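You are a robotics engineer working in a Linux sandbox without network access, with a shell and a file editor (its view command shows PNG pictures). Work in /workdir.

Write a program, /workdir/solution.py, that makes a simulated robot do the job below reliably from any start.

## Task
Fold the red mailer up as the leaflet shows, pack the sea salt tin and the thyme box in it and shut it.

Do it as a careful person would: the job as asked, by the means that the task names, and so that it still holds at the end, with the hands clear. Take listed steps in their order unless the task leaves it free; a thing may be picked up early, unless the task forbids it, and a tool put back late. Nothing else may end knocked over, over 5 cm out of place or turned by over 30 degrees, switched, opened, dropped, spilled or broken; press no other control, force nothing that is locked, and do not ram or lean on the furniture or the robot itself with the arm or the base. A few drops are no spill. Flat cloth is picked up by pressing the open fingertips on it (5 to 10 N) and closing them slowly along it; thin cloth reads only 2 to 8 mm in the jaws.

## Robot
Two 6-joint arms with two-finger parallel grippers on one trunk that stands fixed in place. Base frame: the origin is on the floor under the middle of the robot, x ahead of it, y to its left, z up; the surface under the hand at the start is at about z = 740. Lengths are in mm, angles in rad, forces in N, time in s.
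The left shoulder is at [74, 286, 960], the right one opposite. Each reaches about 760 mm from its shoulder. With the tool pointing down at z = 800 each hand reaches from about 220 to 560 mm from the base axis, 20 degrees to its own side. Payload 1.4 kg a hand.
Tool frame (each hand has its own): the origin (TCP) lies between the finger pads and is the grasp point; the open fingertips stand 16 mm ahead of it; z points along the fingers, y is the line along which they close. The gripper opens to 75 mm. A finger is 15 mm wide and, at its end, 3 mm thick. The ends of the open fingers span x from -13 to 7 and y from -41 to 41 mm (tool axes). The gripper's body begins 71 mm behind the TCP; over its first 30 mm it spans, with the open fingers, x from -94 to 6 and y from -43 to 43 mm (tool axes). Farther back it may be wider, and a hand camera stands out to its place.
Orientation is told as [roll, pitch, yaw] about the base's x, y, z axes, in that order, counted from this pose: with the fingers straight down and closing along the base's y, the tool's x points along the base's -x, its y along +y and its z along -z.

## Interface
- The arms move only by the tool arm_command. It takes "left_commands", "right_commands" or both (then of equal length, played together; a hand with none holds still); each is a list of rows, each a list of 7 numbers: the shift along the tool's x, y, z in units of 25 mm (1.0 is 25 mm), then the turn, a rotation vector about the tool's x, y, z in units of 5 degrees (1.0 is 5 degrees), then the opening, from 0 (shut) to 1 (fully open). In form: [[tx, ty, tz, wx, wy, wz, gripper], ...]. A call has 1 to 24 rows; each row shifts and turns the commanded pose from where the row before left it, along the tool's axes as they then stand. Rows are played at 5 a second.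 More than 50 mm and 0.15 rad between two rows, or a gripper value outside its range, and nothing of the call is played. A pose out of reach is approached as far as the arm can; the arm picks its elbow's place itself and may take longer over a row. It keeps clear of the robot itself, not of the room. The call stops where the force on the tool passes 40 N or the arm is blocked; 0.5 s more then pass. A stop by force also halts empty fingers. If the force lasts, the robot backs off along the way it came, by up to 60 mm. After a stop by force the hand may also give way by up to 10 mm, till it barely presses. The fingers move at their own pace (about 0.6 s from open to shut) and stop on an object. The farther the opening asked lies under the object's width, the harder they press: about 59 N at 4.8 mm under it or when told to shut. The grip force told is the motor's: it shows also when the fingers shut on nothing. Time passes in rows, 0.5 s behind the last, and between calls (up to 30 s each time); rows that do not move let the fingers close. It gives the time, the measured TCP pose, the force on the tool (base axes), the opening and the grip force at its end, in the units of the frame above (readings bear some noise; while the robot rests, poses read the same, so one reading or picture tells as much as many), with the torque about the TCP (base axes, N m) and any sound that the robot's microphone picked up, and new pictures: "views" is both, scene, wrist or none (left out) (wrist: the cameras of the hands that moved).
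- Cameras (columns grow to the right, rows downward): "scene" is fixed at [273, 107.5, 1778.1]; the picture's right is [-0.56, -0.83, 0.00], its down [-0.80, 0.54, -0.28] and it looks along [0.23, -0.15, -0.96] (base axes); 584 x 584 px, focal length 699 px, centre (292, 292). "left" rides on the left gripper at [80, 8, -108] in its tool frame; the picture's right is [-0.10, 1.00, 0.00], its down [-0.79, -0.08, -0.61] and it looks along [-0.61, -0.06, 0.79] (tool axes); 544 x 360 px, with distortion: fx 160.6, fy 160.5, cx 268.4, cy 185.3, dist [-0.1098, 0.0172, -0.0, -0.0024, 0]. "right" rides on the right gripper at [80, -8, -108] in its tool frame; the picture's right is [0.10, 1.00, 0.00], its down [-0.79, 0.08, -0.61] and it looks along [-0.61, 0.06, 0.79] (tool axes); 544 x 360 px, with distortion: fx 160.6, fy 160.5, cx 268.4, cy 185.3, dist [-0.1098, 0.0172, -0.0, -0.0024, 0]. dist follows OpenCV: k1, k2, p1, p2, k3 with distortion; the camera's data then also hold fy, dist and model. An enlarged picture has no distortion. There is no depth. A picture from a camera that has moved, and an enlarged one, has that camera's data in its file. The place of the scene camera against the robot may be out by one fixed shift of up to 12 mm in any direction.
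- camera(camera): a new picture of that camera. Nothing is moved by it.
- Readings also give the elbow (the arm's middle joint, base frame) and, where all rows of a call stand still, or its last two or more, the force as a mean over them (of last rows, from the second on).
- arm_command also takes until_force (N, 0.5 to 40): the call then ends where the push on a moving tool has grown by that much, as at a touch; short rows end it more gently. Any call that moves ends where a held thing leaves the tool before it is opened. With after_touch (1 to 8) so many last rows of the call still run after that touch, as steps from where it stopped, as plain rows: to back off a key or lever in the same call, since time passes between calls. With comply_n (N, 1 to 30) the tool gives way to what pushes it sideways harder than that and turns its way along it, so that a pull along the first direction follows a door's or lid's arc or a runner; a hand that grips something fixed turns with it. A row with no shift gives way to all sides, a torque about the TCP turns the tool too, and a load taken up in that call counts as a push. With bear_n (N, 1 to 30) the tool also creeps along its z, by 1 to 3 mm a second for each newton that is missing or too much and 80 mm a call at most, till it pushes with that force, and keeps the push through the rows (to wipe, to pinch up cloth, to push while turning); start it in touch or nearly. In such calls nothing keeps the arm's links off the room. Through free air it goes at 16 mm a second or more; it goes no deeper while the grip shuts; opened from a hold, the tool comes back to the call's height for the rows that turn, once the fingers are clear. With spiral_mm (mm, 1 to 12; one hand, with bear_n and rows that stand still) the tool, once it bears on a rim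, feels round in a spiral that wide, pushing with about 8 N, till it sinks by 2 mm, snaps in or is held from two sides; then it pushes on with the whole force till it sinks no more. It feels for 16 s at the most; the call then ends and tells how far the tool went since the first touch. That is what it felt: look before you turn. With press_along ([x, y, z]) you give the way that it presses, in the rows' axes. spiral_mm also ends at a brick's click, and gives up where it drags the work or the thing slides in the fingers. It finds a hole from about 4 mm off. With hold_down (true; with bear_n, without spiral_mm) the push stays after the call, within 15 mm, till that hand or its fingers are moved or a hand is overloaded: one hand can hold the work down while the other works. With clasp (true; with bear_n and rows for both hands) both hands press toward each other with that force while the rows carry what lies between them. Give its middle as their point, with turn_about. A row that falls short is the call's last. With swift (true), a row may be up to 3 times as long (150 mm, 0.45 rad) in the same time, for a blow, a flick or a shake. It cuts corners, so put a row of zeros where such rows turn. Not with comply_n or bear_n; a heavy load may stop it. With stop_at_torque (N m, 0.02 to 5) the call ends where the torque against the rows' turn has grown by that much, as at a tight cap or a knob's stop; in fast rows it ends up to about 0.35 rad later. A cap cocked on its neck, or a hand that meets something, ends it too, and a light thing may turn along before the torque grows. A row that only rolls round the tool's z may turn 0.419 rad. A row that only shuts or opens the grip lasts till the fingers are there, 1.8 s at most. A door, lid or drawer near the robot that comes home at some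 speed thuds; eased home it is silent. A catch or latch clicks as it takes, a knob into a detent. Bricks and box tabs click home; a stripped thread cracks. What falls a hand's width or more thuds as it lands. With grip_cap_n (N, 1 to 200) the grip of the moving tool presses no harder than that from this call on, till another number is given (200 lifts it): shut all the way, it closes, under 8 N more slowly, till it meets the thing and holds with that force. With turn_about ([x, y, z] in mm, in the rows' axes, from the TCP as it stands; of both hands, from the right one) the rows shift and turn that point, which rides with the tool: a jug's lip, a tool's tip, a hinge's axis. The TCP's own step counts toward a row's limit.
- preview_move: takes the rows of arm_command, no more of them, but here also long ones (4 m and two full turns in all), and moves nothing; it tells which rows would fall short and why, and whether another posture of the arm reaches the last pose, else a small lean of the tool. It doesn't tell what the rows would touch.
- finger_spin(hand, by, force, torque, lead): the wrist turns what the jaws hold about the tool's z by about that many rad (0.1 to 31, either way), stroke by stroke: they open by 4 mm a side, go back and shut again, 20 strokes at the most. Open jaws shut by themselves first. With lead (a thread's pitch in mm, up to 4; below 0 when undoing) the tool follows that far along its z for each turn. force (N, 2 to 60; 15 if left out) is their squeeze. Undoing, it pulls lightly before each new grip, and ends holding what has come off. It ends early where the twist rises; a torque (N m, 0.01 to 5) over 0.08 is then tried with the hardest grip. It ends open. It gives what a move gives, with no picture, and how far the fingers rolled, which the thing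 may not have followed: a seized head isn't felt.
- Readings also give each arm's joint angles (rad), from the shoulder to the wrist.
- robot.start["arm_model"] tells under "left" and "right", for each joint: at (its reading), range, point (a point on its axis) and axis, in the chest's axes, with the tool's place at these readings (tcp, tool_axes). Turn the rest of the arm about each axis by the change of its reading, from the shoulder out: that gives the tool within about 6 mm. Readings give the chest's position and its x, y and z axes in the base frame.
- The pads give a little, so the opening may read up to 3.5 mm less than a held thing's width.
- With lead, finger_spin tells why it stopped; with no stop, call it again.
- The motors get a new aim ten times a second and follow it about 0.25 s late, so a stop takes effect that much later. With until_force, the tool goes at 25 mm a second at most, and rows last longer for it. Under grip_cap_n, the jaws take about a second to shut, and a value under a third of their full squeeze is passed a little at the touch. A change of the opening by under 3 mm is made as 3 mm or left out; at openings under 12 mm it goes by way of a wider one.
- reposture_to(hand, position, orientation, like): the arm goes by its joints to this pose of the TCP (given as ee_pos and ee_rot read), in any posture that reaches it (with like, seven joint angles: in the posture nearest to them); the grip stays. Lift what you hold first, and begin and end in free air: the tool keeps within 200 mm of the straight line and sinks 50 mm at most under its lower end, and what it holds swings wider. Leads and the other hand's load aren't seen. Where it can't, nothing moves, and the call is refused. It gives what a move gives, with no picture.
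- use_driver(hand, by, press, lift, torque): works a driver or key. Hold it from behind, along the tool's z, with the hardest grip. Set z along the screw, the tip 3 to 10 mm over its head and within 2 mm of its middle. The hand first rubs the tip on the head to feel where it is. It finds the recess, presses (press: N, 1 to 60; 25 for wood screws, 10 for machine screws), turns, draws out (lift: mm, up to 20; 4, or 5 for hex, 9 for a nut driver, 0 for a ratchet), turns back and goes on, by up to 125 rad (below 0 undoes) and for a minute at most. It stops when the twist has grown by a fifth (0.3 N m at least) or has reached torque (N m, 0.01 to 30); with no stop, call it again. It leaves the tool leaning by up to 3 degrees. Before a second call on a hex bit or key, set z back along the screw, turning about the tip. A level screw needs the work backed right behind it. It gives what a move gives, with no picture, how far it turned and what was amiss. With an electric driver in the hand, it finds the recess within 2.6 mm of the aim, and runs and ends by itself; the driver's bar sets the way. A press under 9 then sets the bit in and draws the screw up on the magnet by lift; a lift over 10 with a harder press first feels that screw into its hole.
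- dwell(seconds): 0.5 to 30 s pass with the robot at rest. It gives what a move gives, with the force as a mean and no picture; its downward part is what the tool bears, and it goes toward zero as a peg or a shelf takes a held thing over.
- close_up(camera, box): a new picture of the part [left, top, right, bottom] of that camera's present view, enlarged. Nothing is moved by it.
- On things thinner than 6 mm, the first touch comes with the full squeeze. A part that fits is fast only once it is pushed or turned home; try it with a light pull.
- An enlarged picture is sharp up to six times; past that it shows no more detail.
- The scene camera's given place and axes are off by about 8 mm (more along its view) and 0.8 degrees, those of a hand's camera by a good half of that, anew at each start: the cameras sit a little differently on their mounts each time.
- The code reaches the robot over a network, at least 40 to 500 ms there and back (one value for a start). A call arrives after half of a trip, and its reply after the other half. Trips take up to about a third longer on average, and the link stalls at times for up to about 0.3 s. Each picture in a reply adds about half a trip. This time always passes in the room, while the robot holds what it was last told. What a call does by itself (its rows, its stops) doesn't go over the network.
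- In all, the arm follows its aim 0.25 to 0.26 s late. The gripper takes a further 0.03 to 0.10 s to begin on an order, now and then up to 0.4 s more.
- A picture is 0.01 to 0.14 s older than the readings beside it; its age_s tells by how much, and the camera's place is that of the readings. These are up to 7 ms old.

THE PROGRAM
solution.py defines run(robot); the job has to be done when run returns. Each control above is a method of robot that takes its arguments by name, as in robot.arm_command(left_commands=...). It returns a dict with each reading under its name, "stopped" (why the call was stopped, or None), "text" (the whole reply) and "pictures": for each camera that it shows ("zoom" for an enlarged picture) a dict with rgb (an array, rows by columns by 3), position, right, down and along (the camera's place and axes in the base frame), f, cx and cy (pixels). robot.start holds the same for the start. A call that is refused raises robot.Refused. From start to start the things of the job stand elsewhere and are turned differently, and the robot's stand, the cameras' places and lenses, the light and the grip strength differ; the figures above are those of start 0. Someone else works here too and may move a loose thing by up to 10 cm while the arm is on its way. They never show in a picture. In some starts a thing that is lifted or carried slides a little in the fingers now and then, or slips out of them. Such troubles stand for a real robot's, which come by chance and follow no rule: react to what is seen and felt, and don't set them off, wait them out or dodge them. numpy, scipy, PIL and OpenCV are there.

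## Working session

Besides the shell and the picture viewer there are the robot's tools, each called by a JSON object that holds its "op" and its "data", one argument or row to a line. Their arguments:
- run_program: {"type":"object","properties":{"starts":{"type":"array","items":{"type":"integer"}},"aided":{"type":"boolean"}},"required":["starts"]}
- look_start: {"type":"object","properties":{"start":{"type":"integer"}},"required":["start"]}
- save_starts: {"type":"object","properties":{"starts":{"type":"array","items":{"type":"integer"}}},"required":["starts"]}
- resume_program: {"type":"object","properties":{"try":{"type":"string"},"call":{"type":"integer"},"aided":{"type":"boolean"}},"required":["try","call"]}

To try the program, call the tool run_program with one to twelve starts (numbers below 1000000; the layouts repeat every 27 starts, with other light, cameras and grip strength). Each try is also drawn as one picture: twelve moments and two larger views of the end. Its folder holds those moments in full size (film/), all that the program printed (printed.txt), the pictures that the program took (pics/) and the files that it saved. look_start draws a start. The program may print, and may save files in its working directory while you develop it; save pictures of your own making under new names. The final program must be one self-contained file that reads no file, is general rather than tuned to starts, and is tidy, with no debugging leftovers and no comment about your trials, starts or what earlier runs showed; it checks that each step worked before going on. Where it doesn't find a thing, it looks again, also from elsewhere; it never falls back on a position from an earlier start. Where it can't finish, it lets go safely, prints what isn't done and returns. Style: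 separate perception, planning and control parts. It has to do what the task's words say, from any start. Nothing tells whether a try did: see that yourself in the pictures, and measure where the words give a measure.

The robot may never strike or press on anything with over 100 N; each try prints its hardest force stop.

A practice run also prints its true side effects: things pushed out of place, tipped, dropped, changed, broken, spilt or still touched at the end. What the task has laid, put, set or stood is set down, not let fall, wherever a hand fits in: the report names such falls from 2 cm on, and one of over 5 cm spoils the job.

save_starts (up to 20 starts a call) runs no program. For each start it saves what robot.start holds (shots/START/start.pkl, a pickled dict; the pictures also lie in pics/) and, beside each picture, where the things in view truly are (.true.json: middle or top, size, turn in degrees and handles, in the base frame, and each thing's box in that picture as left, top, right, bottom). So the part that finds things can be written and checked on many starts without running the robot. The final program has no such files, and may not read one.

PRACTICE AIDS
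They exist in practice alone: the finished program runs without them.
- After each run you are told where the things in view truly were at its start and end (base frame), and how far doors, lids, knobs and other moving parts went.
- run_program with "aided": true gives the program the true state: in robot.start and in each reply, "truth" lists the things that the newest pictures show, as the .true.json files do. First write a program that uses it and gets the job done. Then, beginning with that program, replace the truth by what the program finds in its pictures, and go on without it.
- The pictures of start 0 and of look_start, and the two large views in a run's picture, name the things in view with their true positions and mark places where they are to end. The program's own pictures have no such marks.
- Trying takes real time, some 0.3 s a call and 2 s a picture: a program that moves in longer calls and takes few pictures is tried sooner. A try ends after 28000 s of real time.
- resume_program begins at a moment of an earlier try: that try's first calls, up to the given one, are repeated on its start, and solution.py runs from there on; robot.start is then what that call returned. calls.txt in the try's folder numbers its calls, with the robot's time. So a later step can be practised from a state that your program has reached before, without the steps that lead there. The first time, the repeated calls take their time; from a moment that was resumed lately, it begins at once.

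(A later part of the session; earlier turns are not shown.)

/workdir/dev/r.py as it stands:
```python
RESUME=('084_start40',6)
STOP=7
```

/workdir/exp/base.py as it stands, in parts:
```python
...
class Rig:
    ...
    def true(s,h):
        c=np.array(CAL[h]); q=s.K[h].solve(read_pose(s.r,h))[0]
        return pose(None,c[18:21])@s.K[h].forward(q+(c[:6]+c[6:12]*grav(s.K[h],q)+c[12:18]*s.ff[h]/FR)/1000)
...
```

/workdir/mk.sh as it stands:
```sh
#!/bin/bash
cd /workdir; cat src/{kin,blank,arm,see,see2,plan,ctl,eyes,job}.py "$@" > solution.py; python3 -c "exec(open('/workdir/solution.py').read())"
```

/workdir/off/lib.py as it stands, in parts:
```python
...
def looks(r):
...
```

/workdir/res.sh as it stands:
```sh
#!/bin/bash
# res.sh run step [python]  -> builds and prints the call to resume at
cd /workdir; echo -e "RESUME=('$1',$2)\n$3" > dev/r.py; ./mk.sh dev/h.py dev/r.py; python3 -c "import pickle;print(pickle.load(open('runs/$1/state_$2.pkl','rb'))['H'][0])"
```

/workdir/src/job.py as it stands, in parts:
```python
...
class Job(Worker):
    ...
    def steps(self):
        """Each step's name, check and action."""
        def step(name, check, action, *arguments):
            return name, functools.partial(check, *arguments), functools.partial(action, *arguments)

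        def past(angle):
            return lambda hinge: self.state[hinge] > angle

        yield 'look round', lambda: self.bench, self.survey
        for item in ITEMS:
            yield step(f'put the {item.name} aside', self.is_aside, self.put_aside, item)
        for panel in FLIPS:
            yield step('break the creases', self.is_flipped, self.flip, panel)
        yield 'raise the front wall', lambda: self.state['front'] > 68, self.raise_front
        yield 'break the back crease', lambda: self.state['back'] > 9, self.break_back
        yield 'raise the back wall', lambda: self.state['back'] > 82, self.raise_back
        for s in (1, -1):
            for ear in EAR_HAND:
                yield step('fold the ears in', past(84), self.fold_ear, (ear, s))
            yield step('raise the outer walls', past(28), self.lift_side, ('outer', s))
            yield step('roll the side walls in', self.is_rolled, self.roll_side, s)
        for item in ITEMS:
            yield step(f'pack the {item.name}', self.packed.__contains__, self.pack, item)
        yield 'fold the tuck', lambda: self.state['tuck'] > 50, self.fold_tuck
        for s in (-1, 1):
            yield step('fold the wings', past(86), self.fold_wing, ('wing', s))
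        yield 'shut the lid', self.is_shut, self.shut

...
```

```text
truly, at the start (base frame, mm): red mailer middle [489.0, -61.0, 741.0], turned -118.0 degrees; sea salt tin middle [580.0, 221.0, 749.0], turned -113.0 degrees; red mailer inside top [493.0, -62.0, 743.0], turned -118.0 degrees; thyme box middle [562.0, -411.0, 749.0], turned 65.0 degrees; red mailer right front ear middle [366.0, -117.0, 741.0], turned to -0.0 degrees (shut 90.0, open 0.0); red mailer right inner wall middle [402.0, -225.0, 741.0], turned to 0.0 degrees (shut 90.0, open 0.0); red mailer right wall top middle [417.0, -195.0, 741.0], turned to 0.0 degrees (shut 90.0, open 0.0); red mailer right outer wall middle [433.0, -166.0, 741.0], turned to -0.0 degrees (shut 90.0, open 0.0); red mailer front wall middle [416.0, -22.0, 741.0], turned to 0.0 degrees (shut 90.0, open 0.0); red mailer right back ear middle [510.0, -194.0, 741.0], turned to 0.0 degrees (shut 90.0, open 0.0); bamboo tray middle [500.0, 530.0, 750.0], turned -90.0 degrees; red mailer back wall middle [563.0, -100.0, 741.0], turned to -0.0 degrees (shut 90.0, open 0.0); red mailer left front ear middle [468.0, 73.0, 741.0], turned to -0.0 degrees (shut 90.0, open 0.0); red mailer right lid wing middle [588.0, -226.0, 741.0], turned to 0.0 degrees (shut 90.0, open 0.0); red mailer left outer wall middle [545.0, 44.0, 741.0], turned to -0.0 degrees (shut 90.0, open 0.0); red mailer lid middle [634.0, -138.0, 741.0], turned to -0.0 degrees (shut 90.0, open 0.0)
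truly, at the end (base frame, mm): red mailer middle [436.0, 3.0, 741.0], turned -90.0 degrees; sea salt tin middle [442.0, 38.0, 752.0], turned -179.0 degrees; thyme box middle [440.0, -29.0, 752.0], turned 3.0 degrees; red mailer right wall top middle [436.0, -82.0, 802.0], turned to 92.1 degrees (shut 90.0, open 0.0); red mailer left wall top middle [435.0, 88.0, 802.0], turned to 93.6 degrees (shut 90.0, open 0.0); red mailer right outer wall middle [436.0, -86.0, 772.0], turned to 89.6 degrees (shut 90.0, open 0.0); red mailer left outer wall middle [435.0, 91.0, 772.0], turned to 89.6 degrees (shut 90.0, open 0.0); red mailer right inner wall middle [436.0, -79.0, 772.0], turned to 87.2 degrees (shut 90.0, open 0.0); red mailer right lid wing middle [437.0, -72.0, 778.0], turned to 96.1 degrees (shut 90.0, open 0.0); red mailer left inner wall middle [435.0, 84.0, 772.0], turned to 85.8 degrees (shut 90.0, open 0.0); red mailer left lid wing middle [436.0, 79.0, 778.0], turned to 93.0 degrees (shut 90.0, open 0.0); red mailer left front ear middle [405.0, 88.0, 771.0], turned to 89.5 degrees (shut 90.0, open 0.0); red mailer lid middle [436.0, 3.0, 800.0], turned to 91.5 degrees (shut 90.0, open 0.0); red mailer back wall middle [488.0, 3.0, 772.0], turned to 91.1 degrees (shut 90.0, open 0.0); red mailer tuck flap middle [386.0, 3.0, 771.0], turned to 88.1 degrees (shut 90.0, open 0.0); red mailer front wall middle [383.0, 2.0, 772.0], turned to 89.3 degrees (shut 90.0, open 0.0)
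truly, parts that move: red mailer right front ear turns from 90 (shut) to 0 (open) degrees: -0 at the start, -25.5 to 155.4 on the way, 89.5 at the end; red mailer right inner wall turns from 90 (shut) to 0 (open) degrees: 0 at the start, 0 to 111.9 on the way, 87.2 at the end; red mailer right wall top turns from 90 (shut) to 0 (open) degrees: 0 at the start, -0.2 to 98.1 on the way, 92.1 at the end; red mailer right outer wall turns from 90 (shut) to 0 (open) degrees: -0 at the start, -0.1 to 90.5 on the way, 89.6 at the end; red mailer front wall turns from 90 (shut) to 0 (open) degrees: 0 at the start, 0 to 147.3 on the way, 89.3 at the end; red mailer right back ear turns from 90 (shut) to 0 (open) degrees: 0 at the start, -26 to 151.8 on the way, 89.5 at the end; red mailer back wall turns from 90 (shut) to 0 (open) degrees: -0 at the start, -0 to 145.7 on the way, 91.1 at the end; red mailer left front ear turns from 90 (shut) to 0 (open) degrees: -0 at the start, -25.5 to 151.9 on the way, 89.5 at the end
cal0.95 | 17!pick:the sea salt tin has moved | 17#2 | DONE n=623

start 216: the program ran to its end; ended at 1177 s after 625 calls; force stops 0; side effects: none; picture: runs/089_start216/film.png
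truly, at the start (base frame, mm): red mailer middle [473.0, -49.0, 741.0], turned -97.0 degrees; sea salt tin middle [374.0, 216.0, 749.0], turned -77.0 degrees; red mailer inside top [477.0, -50.0, 743.0], turned -97.0 degrees; thyme box middle [426.0, -377.0, 749.0], turned 42.0 degrees; red mailer left front ear middle [406.0, 68.0, 741.0], turned to -0.0 degrees (shut 90.0, open 0.0); red mailer front wall middle [391.0, -39.0, 741.0], turned to 0.0 degrees (shut 90.0, open 0.0); red mailer right front ear middle [379.0, -146.0, 741.0], turned to -0.0 degrees (shut 90.0, open 0.0); red mailer left outer wall middle [488.0, 69.0, 741.0], turned to -0.0 degrees (shut 90.0, open 0.0); red mailer right inner wall middle [450.0, -234.0, 741.0], turned to 0.0 degrees (shut 90.0, open 0.0); red mailer left wall top middle [493.0, 103.0, 741.0], turned to 0.0 degrees (shut 90.0, open 0.0); red mailer right wall top middle [454.0, -201.0, 741.0], turned to 0.0 degrees (shut 90.0, open 0.0); red mailer left inner wall middle [497.0, 136.0, 741.0], turned to 0.0 degrees (shut 90.0, open 0.0); red mailer right outer wall middle [458.0, -167.0, 741.0], turned to -0.0 degrees (shut 90.0, open 0.0); red mailer left back ear middle [568.0, 48.0, 741.0], turned to 0.0 degrees (shut 90.0, open 0.0); red mailer right back ear middle [541.0, -166.0, 741.0], turned to 0.0 degrees (shut 90.0, open 0.0); red mailer back wall middle [556.0, -60.0, 741.0], turned to -0.0 degrees (shut 90.0, open 0.0)
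truly, at the end (base frame, mm): red mailer middle [426.0, 0.0, 741.0], turned -90.0 degrees; sea salt tin middle [434.0, 36.0, 752.0], turned 0.0 degrees; red mailer inside top [430.0, 0.0, 743.0], turned -90.0 degrees; thyme box middle [431.0, -30.0, 752.0], turned 0.0 degrees; red mailer right wall top middle [426.0, -85.0, 802.0], turned to 93.6 degrees (shut 90.0, open 0.0); red mailer left wall top middle [427.0, 85.0, 802.0], turned to 93.7 degrees (shut 90.0, open 0.0); red mailer right outer wall middle [426.0, -88.0, 772.0], turned to 89.6 degrees (shut 90.0, open 0.0); red mailer right back ear middle [455.0, -85.0, 770.0], turned to 89.5 degrees (shut 90.0, open 0.0); red mailer left outer wall middle [427.0, 89.0, 772.0], turned to 89.6 degrees (shut 90.0, open 0.0); red mailer right inner wall middle [426.0, -81.0, 772.0], turned to 85.7 degrees (shut 90.0, open 0.0); red mailer left back ear middle [455.0, 85.0, 770.0], turned to 89.5 degrees (shut 90.0, open 0.0); red mailer right lid wing middle [427.0, -76.0, 778.0], turned to 92.2 degrees (shut 90.0, open 0.0); red mailer left inner wall middle [427.0, 81.0, 772.0], turned to 85.6 degrees (shut 90.0, open 0.0); red mailer right front ear middle [396.0, -85.0, 771.0], turned to 89.5 degrees (shut 90.0, open 0.0); red mailer left lid wing middle [428.0, 74.0, 778.0], turned to 98.3 degrees (shut 90.0, open 0.0); red mailer left front ear middle [397.0, 85.0, 771.0], turned to 89.5 degrees (shut 90.0, open 0.0)
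truly, parts that move: red mailer left front ear turns from 90 (shut) to 0 (open) degrees: -0 at the start, -25.2 to 154.8 on the way, 89.5 at the end; red mailer front wall turns from 90 (shut) to 0 (open) degrees: 0 at the start, 0 to 147.2 on the way, 89.3 at the end; red mailer right front ear turns from 90 (shut) to 0 (open) degrees: -0 at the start, -25.2 to 156.8 on the way, 89.5 at the end; red mailer left outer wall turns from 90 (shut) to 0 (open) degrees: -0 at the start, -0 to 90.5 on the way, 89.6 at the end; red mailer right inner wall turns from 90 (shut) to 0 (open) degrees: 0 at the start, 0 to 102.1 on the way, 85.7 at the end; red mailer left wall top turns from 90 (shut) to 0 (open) degrees: 0 at the start, -0.1 to 98.3 on the way, 93.7 at the end; red mailer right wall top turns from 90 (shut) to 0 (open) degrees: 0 at the start, -0.3 to 98.3 on the way, 93.6 at the end; red mailer left inner wall turns from 90 (shut) to 0 (open) degrees: 0 at the start, 0 to 111.7 on the way, 85.6 at the end
cal0.96 | DONE n=625

start 217: the program ran to its end; ended at 1351 s after 638 calls; force stops 0; side effects: none; picture: runs/089_start217/film.png
truly, at the start (base frame, mm): red mailer middle [418.0, 38.0, 741.0], turned -77.0 degrees; sea salt tin middle [410.0, 328.0, 749.0], turned 42.0 degrees; red mailer inside top [422.0, 39.0, 743.0], turned -77.0 degrees; thyme box middle [574.0, -185.0, 749.0], turned 106.0 degrees; grooved side middle [389.0, -505.0, 764.0], turned 90.0 degrees; grooved side middle [460.0, -505.0, 764.0], turned -90.0 degrees; red mailer left inner wall middle [376.0, 220.0, 741.0], turned to 0.0 degrees (shut 90.0, open 0.0); red mailer left wall top middle [383.0, 187.0, 741.0], turned to 0.0 degrees (shut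 90.0, open 0.0); red mailer left outer wall middle [391.0, 154.0, 741.0], turned to -0.0 degrees (shut 90.0, open 0.0); red mailer left front ear middle [314.0, 125.0, 741.0], turned to -0.0 degrees (shut 90.0, open 0.0); red mailer left back ear middle [473.0, 162.0, 741.0], turned to 0.0 degrees (shut 90.0, open 0.0); carved tile middle [549.0, -490.0, 748.0], turned -96.0 degrees; carved tile middle [549.0, -570.0, 748.0], turned -86.0 degrees; red mailer front wall middle [337.0, 20.0, 741.0], turned to 0.0 degrees (shut 90.0, open 0.0); red mailer left lid wing middle [556.0, 172.0, 741.0], turned to 0.0 degrees (shut 90.0, open 0.0); red mailer back wall middle [499.0, 57.0, 741.0], turned to -0.0 degrees (shut 90.0, open 0.0)
truly, at the end (base frame, mm): red mailer middle [430.0, -1.0, 741.0], turned -90.0 degrees; sea salt tin middle [436.0, 34.0, 752.0], turned 0.0 degrees; red mailer inside top [434.0, -1.0, 743.0], turned -90.0 degrees; thyme box middle [433.0, -34.0, 752.0], turned 178.0 degrees; red mailer left wall top middle [430.0, 84.0, 802.0], turned to 93.7 degrees (shut 90.0, open 0.0); red mailer right wall top middle [430.0, -86.0, 802.0], turned to 93.5 degrees (shut 90.0, open 0.0); red mailer left outer wall middle [430.0, 88.0, 772.0], turned to 89.6 degrees (shut 90.0, open 0.0); red mailer right outer wall middle [430.0, -89.0, 772.0], turned to 89.6 degrees (shut 90.0, open 0.0); red mailer left back ear middle [459.0, 84.0, 770.0], turned to 89.5 degrees (shut 90.0, open 0.0); red mailer right back ear middle [459.0, -86.0, 770.0], turned to 89.5 degrees (shut 90.0, open 0.0); red mailer left inner wall middle [430.0, 81.0, 772.0], turned to 85.6 degrees (shut 90.0, open 0.0); red mailer right inner wall middle [430.0, -82.0, 772.0],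 turned to 85.8 degrees (shut 90.0, open 0.0); red mailer left lid wing middle [432.0, 74.0, 778.0], turned to 95.6 degrees (shut 90.0, open 0.0); red mailer right lid wing middle [431.0, -76.0, 778.0], turned to 95.8 degrees (shut 90.0, open 0.0); red mailer left front ear middle [401.0, 84.0, 771.0], turned to 89.5 degrees (shut 90.0, open 0.0); red mailer right front ear middle [400.0, -86.0, 771.0], turned to 89.5 degrees (shut 90.0, open 0.0)
truly, parts that move: red mailer left inner wall turns from 90 (shut) to 0 (open) degrees: 0 at the start, 0 to 111.4 on the way, 85.6 at the end; red mailer left wall top turns from 90 (shut) to 0 (open) degrees: 0 at the start, -0.2 to 98.3 on the way, 93.7 at the end; red mailer left outer wall turns from 90 (shut) to 0 (open) degrees: -0 at the start, -0 to 90.4 on the way, 89.6 at the end; red mailer left front ear turns from 90 (shut) to 0 (open) degrees: -0 at the start, -24 to 151 on the way, 89.5 at the end; red mailer left back ear turns from 90 (shut) to 0 (open) degrees: 0 at the start, -23 to 159.8 on the way, 89.5 at the end; red mailer front wall turns from 90 (shut) to 0 (open) degrees: 0 at the start, 0 to 146.7 on the way, 89.3 at the end; red mailer left lid wing turns from 90 (shut) to 0 (open) degrees: 0 at the start, -18.3 to 169.7 on the way, 95.6 at the end; red mailer back wall turns from 90 (shut) to 0 (open) degrees: -0 at the start, -0.1 to 144.7 on the way, 91.3 at the end
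cal0.93 | 18!pick:the thyme box has moved | 18#2 | DONE n=638

start 218: the program ran to its end; ended at 1338 s after 598 calls; force stops 0; side effects: none; picture: runs/089_start218/film.png
truly, at the start (base frame, mm): red mailer middle [312.0, -124.0, 741.0], turned -119.0 degrees; sea salt tin middle [503.0, 97.0, 749.0], turned -165.0 degrees; red mailer inside top [316.0, -126.0, 743.0], turned -119.0 degrees; thyme box middle [262.0, -390.0, 749.0], turned 76.0 degrees; bamboo tray middle [400.0, 430.0, 750.0], turned -90.0 degrees; red mailer right back ear middle [332.0, -258.0, 741.0], turned to 0.0 degrees (shut 90.0, open 0.0); red mailer right wall top middle [239.0, -258.0, 741.0], turned to 0.0 degrees (shut 90.0, open 0.0); red mailer right outer wall middle [255.0, -229.0, 741.0], turned to -0.0 degrees (shut 90.0, open 0.0); red mailer right inner wall middle [223.0, -288.0, 741.0], turned to 0.0 degrees (shut 90.0, open 0.0); red mailer right lid wing middle [409.0, -290.0, 741.0], turned to 0.0 degrees (shut 90.0, open 0.0); red mailer right front ear middle [189.0, -180.0, 741.0], turned to -0.0 degrees (shut 90.0, open 0.0); red mailer back wall middle [385.0, -164.0, 741.0], turned to -0.0 degrees (shut 90.0, open 0.0); red mailer lid middle [457.0, -203.0, 741.0], turned to -0.0 degrees (shut 90.0, open 0.0); red mailer front wall middle [240.0, -85.0, 741.0], turned to 0.0 degrees (shut 90.0, open 0.0); red mailer tuck flap middle [525.0, -240.0, 741.0], turned to -0.0 degrees (shut 90.0, open 0.0); red mailer left back ear middle [435.0, -68.0, 741.0], turned to 0.0 degrees (shut 90.0, open 0.0)
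truly, at the end (base frame, mm): red mailer middle [428.0, 4.0, 741.0], turned -91.0 degrees; sea salt tin middle [434.0, 38.0, 752.0], turned -179.0 degrees; red mailer inside top [432.0, 4.0, 743.0], turned -91.0 degrees; thyme box middle [432.0, -32.0, 752.0], turned 179.0 degrees; red mailer left wall top middle [429.0, 89.0, 803.0], turned to 89.2 degrees (shut 90.0, open 0.0); red mailer right wall top middle [427.0, -81.0, 802.0], turned to 93.3 degrees (shut 90.0, open 0.0); red mailer left outer wall middle [429.0, 93.0, 772.0], turned to 89.5 degrees (shut 90.0, open 0.0); red mailer left back ear middle [458.0, 89.0, 770.0], turned to 89.5 degrees (shut 90.0, open 0.0); red mailer right outer wall middle [427.0, -85.0, 772.0], turned to 89.6 degrees (shut 90.0, open 0.0); red mailer right back ear middle [456.0, -81.0, 770.0], turned to 89.5 degrees (shut 90.0, open 0.0); red mailer left inner wall middle [429.0, 85.0, 773.0], turned to 90.1 degrees (shut 90.0, open 0.0); red mailer left lid wing middle [430.0, 79.0, 778.0], turned to 96.0 degrees (shut 90.0, open 0.0); red mailer right inner wall middle [427.0, -77.0, 772.0], turned to 86.1 degrees (shut 90.0, open 0.0); red mailer left front ear middle [399.0, 89.0, 771.0], turned to 89.4 degrees (shut 90.0, open 0.0); red mailer right lid wing middle [428.0, -71.0, 778.0], turned to 96.1 degrees (shut 90.0, open 0.0); red mailer right front ear middle [397.0, -81.0, 771.0], turned to 89.5 degrees (shut 90.0, open 0.0)
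truly, parts that move: red mailer right back ear turns from 90 (shut) to 0 (open) degrees: 0 at the start, -28.3 to 154 on the way, 89.5 at the end; red mailer right wall top turns from 90 (shut) to 0 (open) degrees: 0 at the start, -0.2 to 98.3 on the way, 93.3 at the end; red mailer right outer wall turns from 90 (shut) to 0 (open) degrees: -0 at the start, -0.2 to 90.5 on the way, 89.6 at the end; red mailer right inner wall turns from 90 (shut) to 0 (open) degrees: 0 at the start, 0 to 104.7 on the way, 86.1 at the end; red mailer right lid wing turns from 90 (shut) to 0 (open) degrees: 0 at the start, 0 to 165.6 on the way, 96.1 at the end; red mailer right front ear turns from 90 (shut) to 0 (open) degrees: -0 at the start, -24.6 to 153.3 on the way, 89.5 at the end; red mailer back wall turns from 90 (shut) to 0 (open) degrees: -0 at the start, -0 to 147.1 on the way, 91.1 at the end; red mailer lid turns from 90 (shut) to 0 (open) degrees: -0 at the start, -36.5 to 91.5 on the way, 91.5 at the end
cal0.94 | DONE n=598
```

```bash
cd /workdir; sed -i 's/fit_item=lambda v,i,w,s:(w,1)/fit_item=lambda v,i,w,s:(w,np.ones(4))/' off/dry2.py; for r in 229 236 221 230 218 216; do echo == $r; grep "latch:\|roll_side:18\|roll_side:20" runs/089_start$r/log.txt | sed 's/^\[[0-9 ]*\] *//; s/roll_side/rs/; s/heard: //' | cut -c1-70 | tr '\n' '|' | sed 's/|LOOK/\nLOOK/g; s/latch:/L/g'; echo; done; grep -l click runs/089_*/log.txt | head -1; grep -h "click" runs/089_*/log.txt | awk '{print $3}' | sort | uniq -c
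```

```text
== 229
L3 r m1,-3,-1 g49 F0,1,5|L3 r m1,-2,-3 g48 F2,-8,3|L3 r m1,-2,-2 g49 F-4,1,-5|L6 r m-5,0,2 g30 F-1,0,-5|L7 r m-2,1,4 g8 F-6,6,-2|L11 r m-2,1,4 g9 F-2,0,6|L11 r m-4,1,-1 g10 F-2,0,11 click, click|L13 r m2,-1,-1 g9 F-2,-1,6|L14 r m1,0,-1 g40 F-1,0,3|rs:18 r m2,0,1 g0 F0,0,4|rs:18 r m0,1,1 g0 F-1,0,3|rs:18 r m1,-1,-3 g0 F4,-7,1|rs:18 r m1,0,-1 g0 F5,-6,0|rs:18 r m-2,-1,0 g0 F0,-1,24|rs:20 r m4,10,-4 g0 F0,-6,0
LOOK rs:20 s165/179 l112/119 r238/257 @402,6,-88 t0 bk=88 Ro=89 Rt=100|L3 l m-3,-2,-1 g48 F-1,0,4|L3 l m-2,-2,-2 g48 F0,0,4|L3 l m-1,-2,-2 g48 F-4,-5,3|L6 l m3,-2,0 g30 F-2,0,0|L7 l m-1,-2,1 g8 F6,4,-2|L11 l m-1,-2,1 g9 F2,0,5|L11 l m2,-2,-3 g9 F1,-1,11 click, click|L13 l m-3,-1,-1 g9 F-4,-7,4|L14 l m-1,2,1 g40 F-3,-5,2|rs:18 l m-3,1,-1 g0 F-1,1,4|rs:18 l m2,0,-1 g0 F0,1,3|rs:18 l m1,-2,-2 g0 F1,0,2|rs:18 l m-2,-4,-3 g0 F0,1,1|rs:18 l m2,-2,-3 g0 F0,1,21|rs:20 l m-4,12,-3 g0 F1,-7,0
LOOK rs:20 s74/104 l214/237 r137/146 @401,-4,-91 t0 bk=89 Lo=89 Lt=99 |
== 236
L3 r m2,-2,0 g48 F0,0,6|L6 r m-2,-3,-1 g30 F-1,2,-5|L7 r m1,-3,0 g8 F-4,5,0|L11 r m1,-3,2 g9 F-2,-1,7|L11 r m-1,-1,-1 g9 F-1,0,14 click, click|L13 r m1,-1,-1 g9 F2,-6,2|L14 r m4,-1,0 g40 F0,0,1|rs:18 r m3,-1,-1 g0 F0,0,2|rs:18 r m0,0,-1 g0 F0,1,3|rs:18 r m-1,0,-1 g0 F4,-4,-1|rs:18 r m-1,-2,-1 g0 F3,-6,-1|rs:18 r m-4,-1,-1 g0 F-1,1,22|rs:20 r m5,10,-4 g0 F-1,-8,0
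LOOK rs:20 s137/184 l126/133 r232/257 @407,-43,-88 t-0 bk=87 Ro=90 Rt=|L3 l m-2,-3,-1 g48 F0,1,4|L3 l m-2,-3,-3 g48 F-6,-5,3|L3 l m-1,-3,-3 g48 F-5,-5,2|L6 l m5,-3,-2 g31 F2,1,0|L7 l m2,-3,-1 g8 F7,5,-2|L11 l m2,-3,0 g9 F3,1,4|L11 l m4,-3,-2 g9 F2,-1,12 click, click|L13 l m-2,-2,-2 g9 F1,-1,5|L14 l m-13,-2,-1 g40 F0,1,7|rs:18 l m-4,1,1 g0 F0,0,4|rs:18 l m2,-2,-1 g0 F-2,-1,4|rs:18 l m2,-1,-2 g0 F1,-2,2|rs:18 l m-3,-1,-2 g0 F-2,-3,1|rs:18 l m-2,-1,-1 g0 F2,-1,24|rs:20 l m-6,7,-5 g0 F-1,-8,-1
LOOK rs:20 s127/162 l212/258 r143/148 @403,-55,-91 t-0 bk=90 Lo=89 Lt=|
== 221
L3 r m3,0,-1 g48 F0,1,4|L3 r m3,1,-1 g48 F4,-4,3|L3 r m1,-2,-1 g48 F5,-3,2|L6 r m-4,-4,-1 g30 F0,1,0|L7 r m1,-4,0 g8 F-5,4,0|L11 r m0,-4,1 g8 F-1,-1,6|L11 r m-2,-3,7 g8 F0,-3,18|L11 r m-3,-4,7 g8 F-2,-3,24|L11 r m-1,-6,3 g8 F-3,-1,27|L11 r m0,-4,-1 g9 F6,-4,1|L11 r m-2,-2,4 g9 F1,0,14 click, click|L13 r m2,0,-2 g9 F-4,6,0|L14 r m1,-4,-2 g40 F-3,5,-4|rs:18 r m1,2,1 g0 F-1,0,3|rs:18 r m0,-1,0 g0 F-1,-1,2|rs:18 r m-4,-2,-2 g0 F-2,1,23|rs:20 r m5,12,-3 g0 F0,-6,0
LOOK rs:20 s184/205 l97/104 r202/209 @393,-2,-92 t-0 bk=88 Ro=89 Rt=10|L3 l m-1,-1,-1 g48 F1,2,5|L6 l m4,-1,-2 g30 F4,4,-5|L7 l m0,-1,-1 g8 F6,4,1|L11 l m0,-1,1 g8 F2,0,6|L11 l m2,1,7 g8 F3,0,19|L11 l m1,0,7 g8 F0,-1,24|L11 l m-1,-2,4 g8 F2,0,27|L11 l m1,0,0 g9 F-6,-6,2|L11 l m1,2,1 g10 F0,1,14 click, click|L13 l m-1,-2,-3 g9 F-1,-1,0|L14 l m-1,-1,-2 g40 F0,2,-1|rs:18 l m0,2,0 g0 F1,1,3|rs:18 l m-1,3,-1 g0 F3,7,-1|rs:18 l m-1,-1,-1 g0 F4,8,-1|rs:18 l m-2,-3,-2 g0 F3,5,-2|rs:18 l m2,-1,0 g0 F-1,3,24|rs:20 l m-5,0,-3 g0 F1,-12,-1
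LOOK rs:20 s196/212 l198/224 r133/144 @401,-3,-90 t0 bk=89 Lo=90 Lt=10|
== 230
L3 r m2,-1,0 g48 F-1,0,6|L6 r m-2,-2,-2 g30 F-1,1,-5|L7 r m1,-3,-1 g8 F-6,4,0|L11 r m1,-3,0 g9 F-1,-2,5|L11 r m-1,-2,0 g9 F-2,0,12 click, click|L13 r m2,-2,-1 g9 F-6,6,1|L14 r m1,-1,2 g40 F-4,2,-3|rs:18 r m2,-2,2 g0 F0,1,4|rs:18 r m-3,2,0 g0 F5,-5,0|rs:18 r m-3,2,0 g0 F-5,6,-1|rs:18 r m0,-1,-1 g0 F-6,6,-1|rs:18 r m-1,-2,0 g0 F-1,2,26|rs:20 r m6,13,-1 g0 F0,-7,-2
LOOK rs:20 s161/174 l113/120 r217/226 @398,-7,-90 t-0 bk=88 Ro=90 Rt=1|L3 l m-3,0,0 g48 F1,2,5|L6 l m4,0,0 g30 F3,3,-5|L7 l m2,-2,1 g8 F7,4,1|L11 l m2,-2,2 g9 F3,-1,4|L11 l m4,0,0 g9 F2,-1,13 click, click|L13 l m-1,-2,-2 g9 F6,6,-6|L14 l m0,-3,1 g40 F4,4,-4|rs:18 l m-3,-1,1 g0 F1,1,4|rs:18 l m-2,0,1 g0 F-5,-7,1|rs:18 l m0,-1,-1 g0 F-5,-6,0|rs:18 l m0,-2,-1 g0 F-6,-7,1|rs:18 l m1,0,0 g0 F1,0,25|rs:20 l m-4,9,-5 g0 F1,-6,0
LOOK rs:20 s187/203 l203/226 r123/128 @398,-13,-91 t-0 bk=89 Lo=90 Lt=|
== 218
L3 r m1,0,-1 g48 F0,1,5|L6 r m-4,-1,-1 g30 F-3,3,-5|L7 r m0,-1,0 g8 F-5,6,0|L11 r m-1,-1,1 g9 F-1,-3,5|L11 r m-2,0,0 g9 F-2,-1,14 click, click|L13 r m1,-2,-1 g9 F0,-3,4|L14 r m13,-2,-1 g39 F3,-2,6|rs:18 r m6,1,0 g0 F0,1,4|rs:18 r m-1,2,-1 g0 F4,-7,1|rs:18 r m-1,1,0 g0 F2,-3,0|rs:18 r m-2,-1,-1 g0 F2,2,24|rs:20 r m6,9,-4 g0 F-2,-7,0
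LOOK rs:20 s194/221 l111/119 r204/214 @405,-47,-88 t-0 bk=89 Ro=90 Rt=|L3 l m-1,0,2 g48 F0,2,5|L6 l m4,-1,1 g30 F4,4,-4|L7 l m1,0,2 g8 F7,4,0|L11 l m1,-1,3 g9 F3,2,6|L11 l m4,0,4 g9 F1,0,13 click, click|L13 l m-3,-1,-2 g9 F1,2,-5|L14 l m1,1,1 g40 F0,1,-3|rs:18 l m-1,0,2 g0 F1,0,5|rs:18 l m0,1,0 g0 F1,-1,4|rs:18 l m2,-1,0 g0 F0,-1,24|rs:20 l m-4,2,0 g0 F1,-11,-2
LOOK rs:20 s171/191 l197/219 r139/144 @404,-54,-91 t-0 bk=90 Lo=90 Lt=|
== 216
L3 r m0,0,0 g48 F-1,2,6|L6 r m-4,-1,-1 g30 F-2,3,-6|L7 r m-1,0,0 g8 F-5,4,1|L11 r m-1,-1,1 g9 F-2,-1,6|L11 r m-4,0,1 g9 F-1,-1,13 click, click|L13 r m2,-1,-1 g9 F5,-5,2|L14 r m9,0,0 g40 F0,0,2|rs:18 r m-1,0,1 g0 F0,-1,5|rs:18 r m-5,1,-1 g0 F-3,2,22|rs:20 r m3,12,-5 g0 F-1,-6,-2
LOOK rs:20 s126/146 l82/90 r213/224 @400,-6,-91 t0 bk=88 Ro=90 Rt=101 |L3 l m-1,-3,0 g49 F-1,0,4|L6 l m4,-4,0 g30 F1,1,-5|L7 l m0,-4,2 g9 F5,3,0|L11 l m0,-4,2 g9 F2,-2,6|L11 l m3,-3,8 g9 F0,-3,20|L11 l m4,-2,8 g9 F0,-3,24|L11 l m2,-6,3 g9 F2,-1,28|L11 l m0,-5,-1 g9 F-5,-4,0|L11 l m2,-5,11 g9 F-1,-1,19|L11 l m3,-3,10 g9 F-3,-4,26 click, click|L13 l m-2,-2,0 g9 F2,6,-5|L14 l m-3,-3,2 g40 F4,6,-3|rs:18 l m0,-3,2 g0 F0,0,4|rs:18 l m0,-2,-1 g0 F-4,-6,1|rs:18 l m2,1,0 g0 F-4,-6,0|rs:18 l m1,0,0 g0 F-2,-4,1|rs:18 l m5,-1,-3 g0 F1,-2,24|rs:20 l m-6,8,-3 g0 F0,-7,-1
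LOOK rs:20 s123/148 l201/224 r126/142 @396,-14,-90 t-0 bk=89 Lo=90 Lt=|
runs/089_start216/log.txt
     24 latch:11
```

View /workdir/runs/089_start229/film.png

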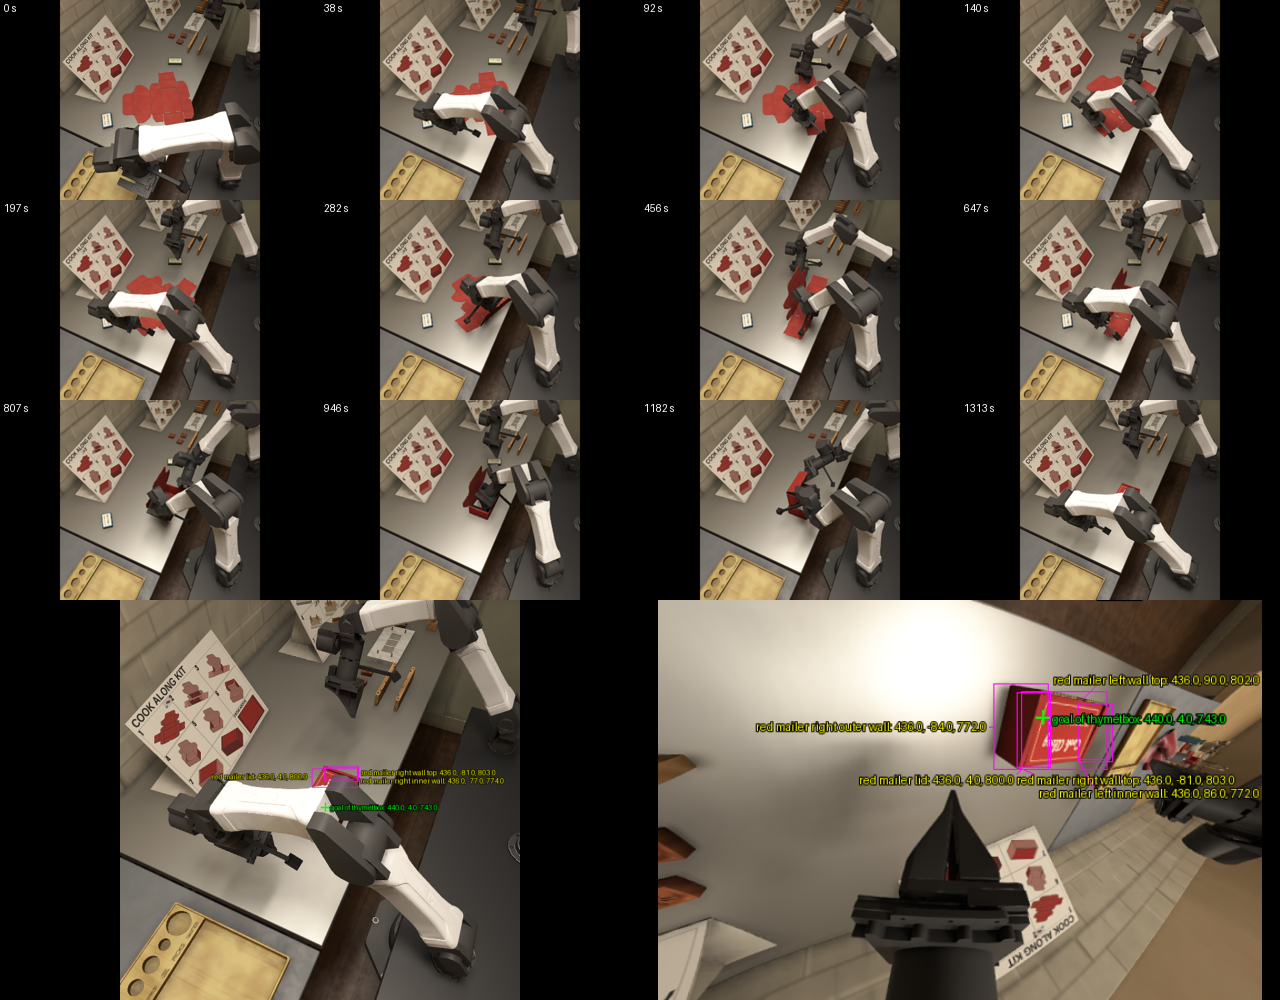

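```bash
cd /workdir && cat > off/tops.py <<'E'
import pickle,glob,sys
for d in sorted(glob.glob('/workdir/runs/'+sys.argv[1])):
    L=pickle.load(open(d+'/looks.pkl','rb'))
    for s in(1,-1):
        o=[]; last=0
        for l in L:
            t=(l.get('truth') or {}).get(('top',s)) if 'where' in l else None
            if t is not None and t>70 and abs(t-last)>1.5: o.append('%s=%.0f'%(l['where'],t)); last=t
        if len(o)>1 or 0<last<92: print(d[-7:],'LR'[s>0],*o)
E
python3 off/tops.py '08[234]_*'; grep -n "^WALL_HOLDER" -A1 src/plan.py; grep -n "def tilted" -A8 src/plan.py; sed -n 1,60p src/blank.py
```

```text
start30 L roll_side:19=89
start32 L roll_side:19=92
start37 R roll_side:19=87
start42 L roll_side:19=91
start54 L roll_side:19=92
start55 L roll_side:19=91
start60 L roll_side:19=90
start39 R roll_side:18=81 roll_side:20=94
start39 L roll_side:20=92
start44 L roll_side:20=92
start61 L roll_side:20=95 shut:18=93
476:WALL_HOLDER = tilted(-1, 83.5, -15, 65, 35, -10, -90)
477-
39:def tilted(s, u, v, w, out, back, heading, at=TIP):
40-    """The hand with its point at (u, v, w), leaning outward and toward the lid, its camera on the heading's side."""
41-    rot = rotvec(np.radians([-back, s * out, 0])) @ turn(Z, 270 + s * (heading - 90)) @ TOOL_DOWN
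42-    return pose(rot, [s * u, v, w] - rot @ at)
43-
44-
45-def pointing(point, z, x, at=TIP):
46-    """The hand with its point at a place, its fingers along z and its camera toward x."""
47-    z = unit(z)


# ---------------------------------------------------------------- the mailer
# Mailer frame: origin under the middle of its floor, u to the right, v toward the lid, w up.

COUNTER = 740.0
BOARD = 3.0
HALF_DEPTH = 52.5
SET = 0.59          # the share of a fold that stays when the crease springs back

# name: (parent, point on the crease, direction of the crease, outline), all in the flat blank.
CENTRAL = {
    'floor': (None, None, None, [(88.2, -52.5), (88.2, 52.5)]),
    'front': ('floor', (0, -52.5), (-1, 0), [(0, -101.6), (6, -103.4), (9.7, -107.3), (11, -112.5),
                                            (85, -112.5), (85, -52.5)]),
    'back': ('floor', (0, 52.5), (1, 0), [(85, 52.5), (85, 113.6)]),
    'lid': ('back', (0, 113.6), (1, 0), [(77, 113.6), (77, 215.2)]),
    'tuck': ('lid', (0, 215.2), (1, 0), [(72.1, 215.2), (72.1, 247.6), (70.5, 255.5), (66.3, 262.2),
                                        (58.4, 267.6), (50.2, 269.2)]),
}
LATERAL = {
    'outer': ('floor', (88.2, 0), (0, -1), [(88.2, -52.3), (93.3, -53.7), (149.3, -53.7), (149.3, 53.7),
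                                           (93.3, 53.7), (88.2, 52.3)]),
    'top': ('outer', (149.3, 0), (0, -1), [(149.3, -49.4), (156, -49.1), (156, 49.1), (149.3, 49.4)]),
    'inner': ('top', (156, 0), (0, -1), [(156, -49.1), (214, -46.4), (214, 46.4), (156, 49.1)]),
    'front_ear': ('front', (85, 0), (0, -1), [(85, -110.6), (107.3, -109.3), (132.6, -94.9), (132.6, -59.6),
                                             (128.8, -55.8), (85, -55.8)]),
    'back_ear': ('back', (85, 0), (0, -1), [(85, 55.8), (128.8, 55.8), (132.6, 59.6), (132.6, 94.9),
                                           (107.3, 109.3), (85, 110.6)]),
    'wing': ('lid', (77, 0), (0, -1), [(77, 116.3), (85.5, 117.4), (94.3, 121), (103.3, 127.4), (110.8, 134.6),
                                      (120, 146), (128.1, 158.4), (128.1, 189.5), (77, 208)]),
}


def all_panels():
    """Both halves of the blank; the panels of the sides are named (name, -1) and (name, 1)."""
    panels = {}
    for name, (parent, point, axis, half) in CENTRAL.items():
        outline = half + [(-u, v) for u, v in half[::-1] if u]
        panels[name] = (parent, point, axis, np.array(outline, float))
    for name, (parent, point, axis, outline) in LATERAL.items():
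        for s in (-1, 1):
            panels[name, s] = (parent if parent in CENTRAL else (parent, s), (s * point[0], 0), (0, s * axis[1]),
                               np.array([(s * u, v) for u, v in outline[::s]], float))
    return panels


PANELS = all_panels()
HINGES = list(PANELS)[1:]
FREEDOMS = ['x', 'y', 'lift', 'yaw', 'tip', 'roll'] + HINGES
FLAT = dict.fromkeys(FREEDOMS, 0.0)


def place(x, y, yaw):
    return pose(turn(Z, yaw), [x, y, COUNTER])


def footing(state):
    return place(state['x'], state['y'], state['yaw'])
```

```bash
cd /workdir; python3 - <<'E'
import json,glob
f=sorted(glob.glob('/workdir/shots/0/pics/*scene*.true.json'))[0]
T=json.load(open(f)); T=T if isinstance(T,list) else T.get('things',T)
for t in T:
    if any(k in t['name'] for k in('right wall top','right inner')): print(t)
E
```

```text
{'name': 'red mailer right inner wall', 'centre': [450.0, -234.0, 741.0], 'handles': [[447.0, -256.0, 741.0]], 'moves': 'turns', 'axis': [-0.99, 0.13, 0.0], 'pivot': [454.0, -204.0, 741.0], 'now': 0.0, 'shut_open': [90.0, 0.0], 'box': [383, 234, 436, 297]}
{'name': 'red mailer right wall top', 'centre': [454.0, -201.0, 741.0], 'moves': 'turns', 'axis': [-0.99, 0.13, 0.0], 'pivot': [455.0, -197.0, 741.0], 'now': 0.0, 'shut_open': [90.0, 0.0], 'box': [379, 241, 414, 299]}
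```

```bash
cd /workdir; ./res.sh 089_start229 13 "STOP=13
def PATCH(job):
    H.G=np.eye(4); s=1
    for u,out in ((82.5,0),(82.5,45),(80,45),(77,45),(74,45)):
        ok=job.press_on_wall(s,tilted(s,u,-10,65,out,-25 if not out else -10,-90,np.array([4,0,16])),24); m=job.arms[s].miss()@footing(job.state)[:3,:3]
        job.eyes.view('left',apply(footing(job.state),corners((60,-30,40),(110,10,90)))); a=H.truth[TN['top',s]]['now']
        job.lift_off(s,30); job.eyes.view('left'); print(u,out,ok,m,a,H.truth[TN['top',s]]['now'],H.n-2)
"
```

```text
284
```

{"op": "resume_program", "data": {
  "try": "089_start229",
  "call": 284,
  "aided": true
}}

```text
start 229: the program ran to its end; ended at 701 s after 38 calls; force stops 0; side effects: kit box front is still touched; picture: runs/090_start229/film.png
truly, at the start (base frame, mm): red mailer middle [414.0, -38.0, 741.0], turned -59.0 degrees; sea salt tin middle [662.0, 226.0, 749.0], turned 129.0 degrees; red mailer inside top [418.0, -36.0, 743.0], turned -59.0 degrees; thyme box middle [504.0, -331.0, 749.0], turned -157.0 degrees; grooved side middle [389.0, -555.0, 764.0], turned 90.0 degrees; grooved side middle [460.0, -555.0, 764.0], turned -90.0 degrees; carved tile middle [549.0, -540.0, 748.0], turned -96.0 degrees; carved tile middle [549.0, -620.0, 748.0], turned -86.0 degrees; bamboo tray middle [500.0, 530.0, 750.0], turned -90.0 degrees; carved tile middle [629.0, -580.0, 748.0], turned -88.0 degrees; red mailer left inner wall middle [319.0, 122.0, 741.0], turned to 0.0 degrees (shut 90.0, open 0.0); marble mold base middle [520.0, -810.0, 758.0], turned -90.0 degrees; red mailer left wall top middle [336.0, 93.0, 741.0], turned to 0.0 degrees (shut 90.0, open 0.0); red mailer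 right front ear middle [399.0, -172.0, 741.0], turned to -0.0 degrees (shut 90.0, open 0.0); red mailer left back ear middle [429.0, 97.0, 741.0], turned to 0.0 degrees (shut 90.0, open 0.0); red mailer right inner wall middle [510.0, -198.0, 741.0], turned to 0.0 degrees (shut 90.0, open 0.0)
truly, at the end (base frame, mm): red mailer middle [417.0, 9.0, 742.0], turned -87.0 degrees; sea salt tin middle [662.0, 226.0, 749.0], turned 129.0 degrees; red mailer inside top [421.0, 9.0, 743.0], turned -87.0 degrees; thyme box middle [507.0, -323.0, 749.0], turned -157.0 degrees; red mailer right wall top middle [421.0, -76.0, 802.0], turned to 93.7 degrees (shut 90.0, open 0.0); red mailer left front ear middle [354.0, 114.0, 771.0], turned to -10.7 degrees (shut 90.0, open 0.0); red mailer front wall middle [364.0, 6.0, 772.0], turned to 89.9 degrees (shut 90.0, open 0.0); red mailer right front ear middle [392.0, -77.0, 771.0], turned to 89.5 degrees (shut 90.0, open 0.0); red mailer right outer wall middle [421.0, -79.0, 772.0], turned to 89.5 degrees (shut 90.0, open 0.0); red mailer right inner wall middle [421.0, -72.0, 772.0], turned to 85.6 degrees (shut 90.0, open 0.0); red mailer right lid wing middle [480.0, -87.0, 853.0], turned to -1.4 degrees (shut 90.0, open 0.0); red mailer right back ear middle [452.0, -74.0, 771.0], turned to 89.4 degrees (shut 90.0, open 0.0); red mailer left outer wall middle [410.0, 128.0, 742.0], turned to 0.1 degrees (shut 90.0, open 0.0); red mailer lid middle [474.0, 12.0, 853.0], turned to -1.4 degrees (shut 90.0, open 0.0); red mailer back wall middle [470.0, 12.0, 772.0], turned to 87.9 degrees (shut 90.0, open 0.0); red mailer left wall top middle [408.0, 162.0, 742.0], turned to -0.0 degrees (shut 90.0, open 0.0)
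truly, parts that move: red mailer left inner wall turns from 90 (shut) to 0 (open) degrees: 0 at the start, 0 to 47.3 on the way, 20.8 at the end; red mailer left wall top turns from 90 (shut) to 0 (open) degrees: 0 at the start, 0 to 0.1 on the way, -0 at the end; red mailer right front ear turns from 90 (shut) to 0 (open) degrees: -0 at the start, -24.1 to 158.6 on the way, 89.5 at the end; red mailer left back ear turns from 90 (shut) to 0 (open) degrees: 0 at the start, -24.6 to 0.7 on the way, -10.9 at the end; red mailer right inner wall turns from 90 (shut) to 0 (open) degrees: 0 at the start, 0 to 110.5 on the way, 85.6 at the end; red mailer right wall top turns from 90 (shut) to 0 (open) degrees: 0 at the start, -0.2 to 98 on the way, 93.7 at the end; red mailer right outer wall turns from 90 (shut) to 0 (open) degrees: -0 at the start, -0.1 to 90.1 on the way, 89.5 at the end; red mailer back wall turns from 90 (shut) to 0 (open) degrees: -0 at the start, -0 to 145.2 on the way, 87.9 at the end
82.5 0 True [-4.2 -1.4 -0.9] 94.6 93.4 290
82.5 45 True [ 1.3  6.8 -0.8] 93.4 93.4 298
80 45 True [ 1.  10.9 -0.9] 93.4 93.4 304
77 45 True [ 2.1 14.9 -1.8] 94.9 94.9 312
74 45 True [ 3.  13.9 -1.9] 93.7 93.7 320
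DONE n=322
```

```bash
cd /workdir; printf 'def run(robot):\n    robot.dwell(seconds=.5)\n' > solution.py; grep STEP runs/089_start229/log.txt | tail -10 | cut -c1-30 | tr '\n' ' '
```

```text
[284 632] STEP 13 fold the ear [317 712] STEP 14 fold the ear [336 759] STEP 15 raise the ou [345 782] STEP 16 roll the sid [370 840] STEP 17 pack the sea [440 960] STEP 18 pack the thy [481 1020] STEP 19 fold the tu [513 1091] STEP 20 fold the wi [526 1127] STEP 21 fold the wi [559 1204] STEP 22 shut the li 
```

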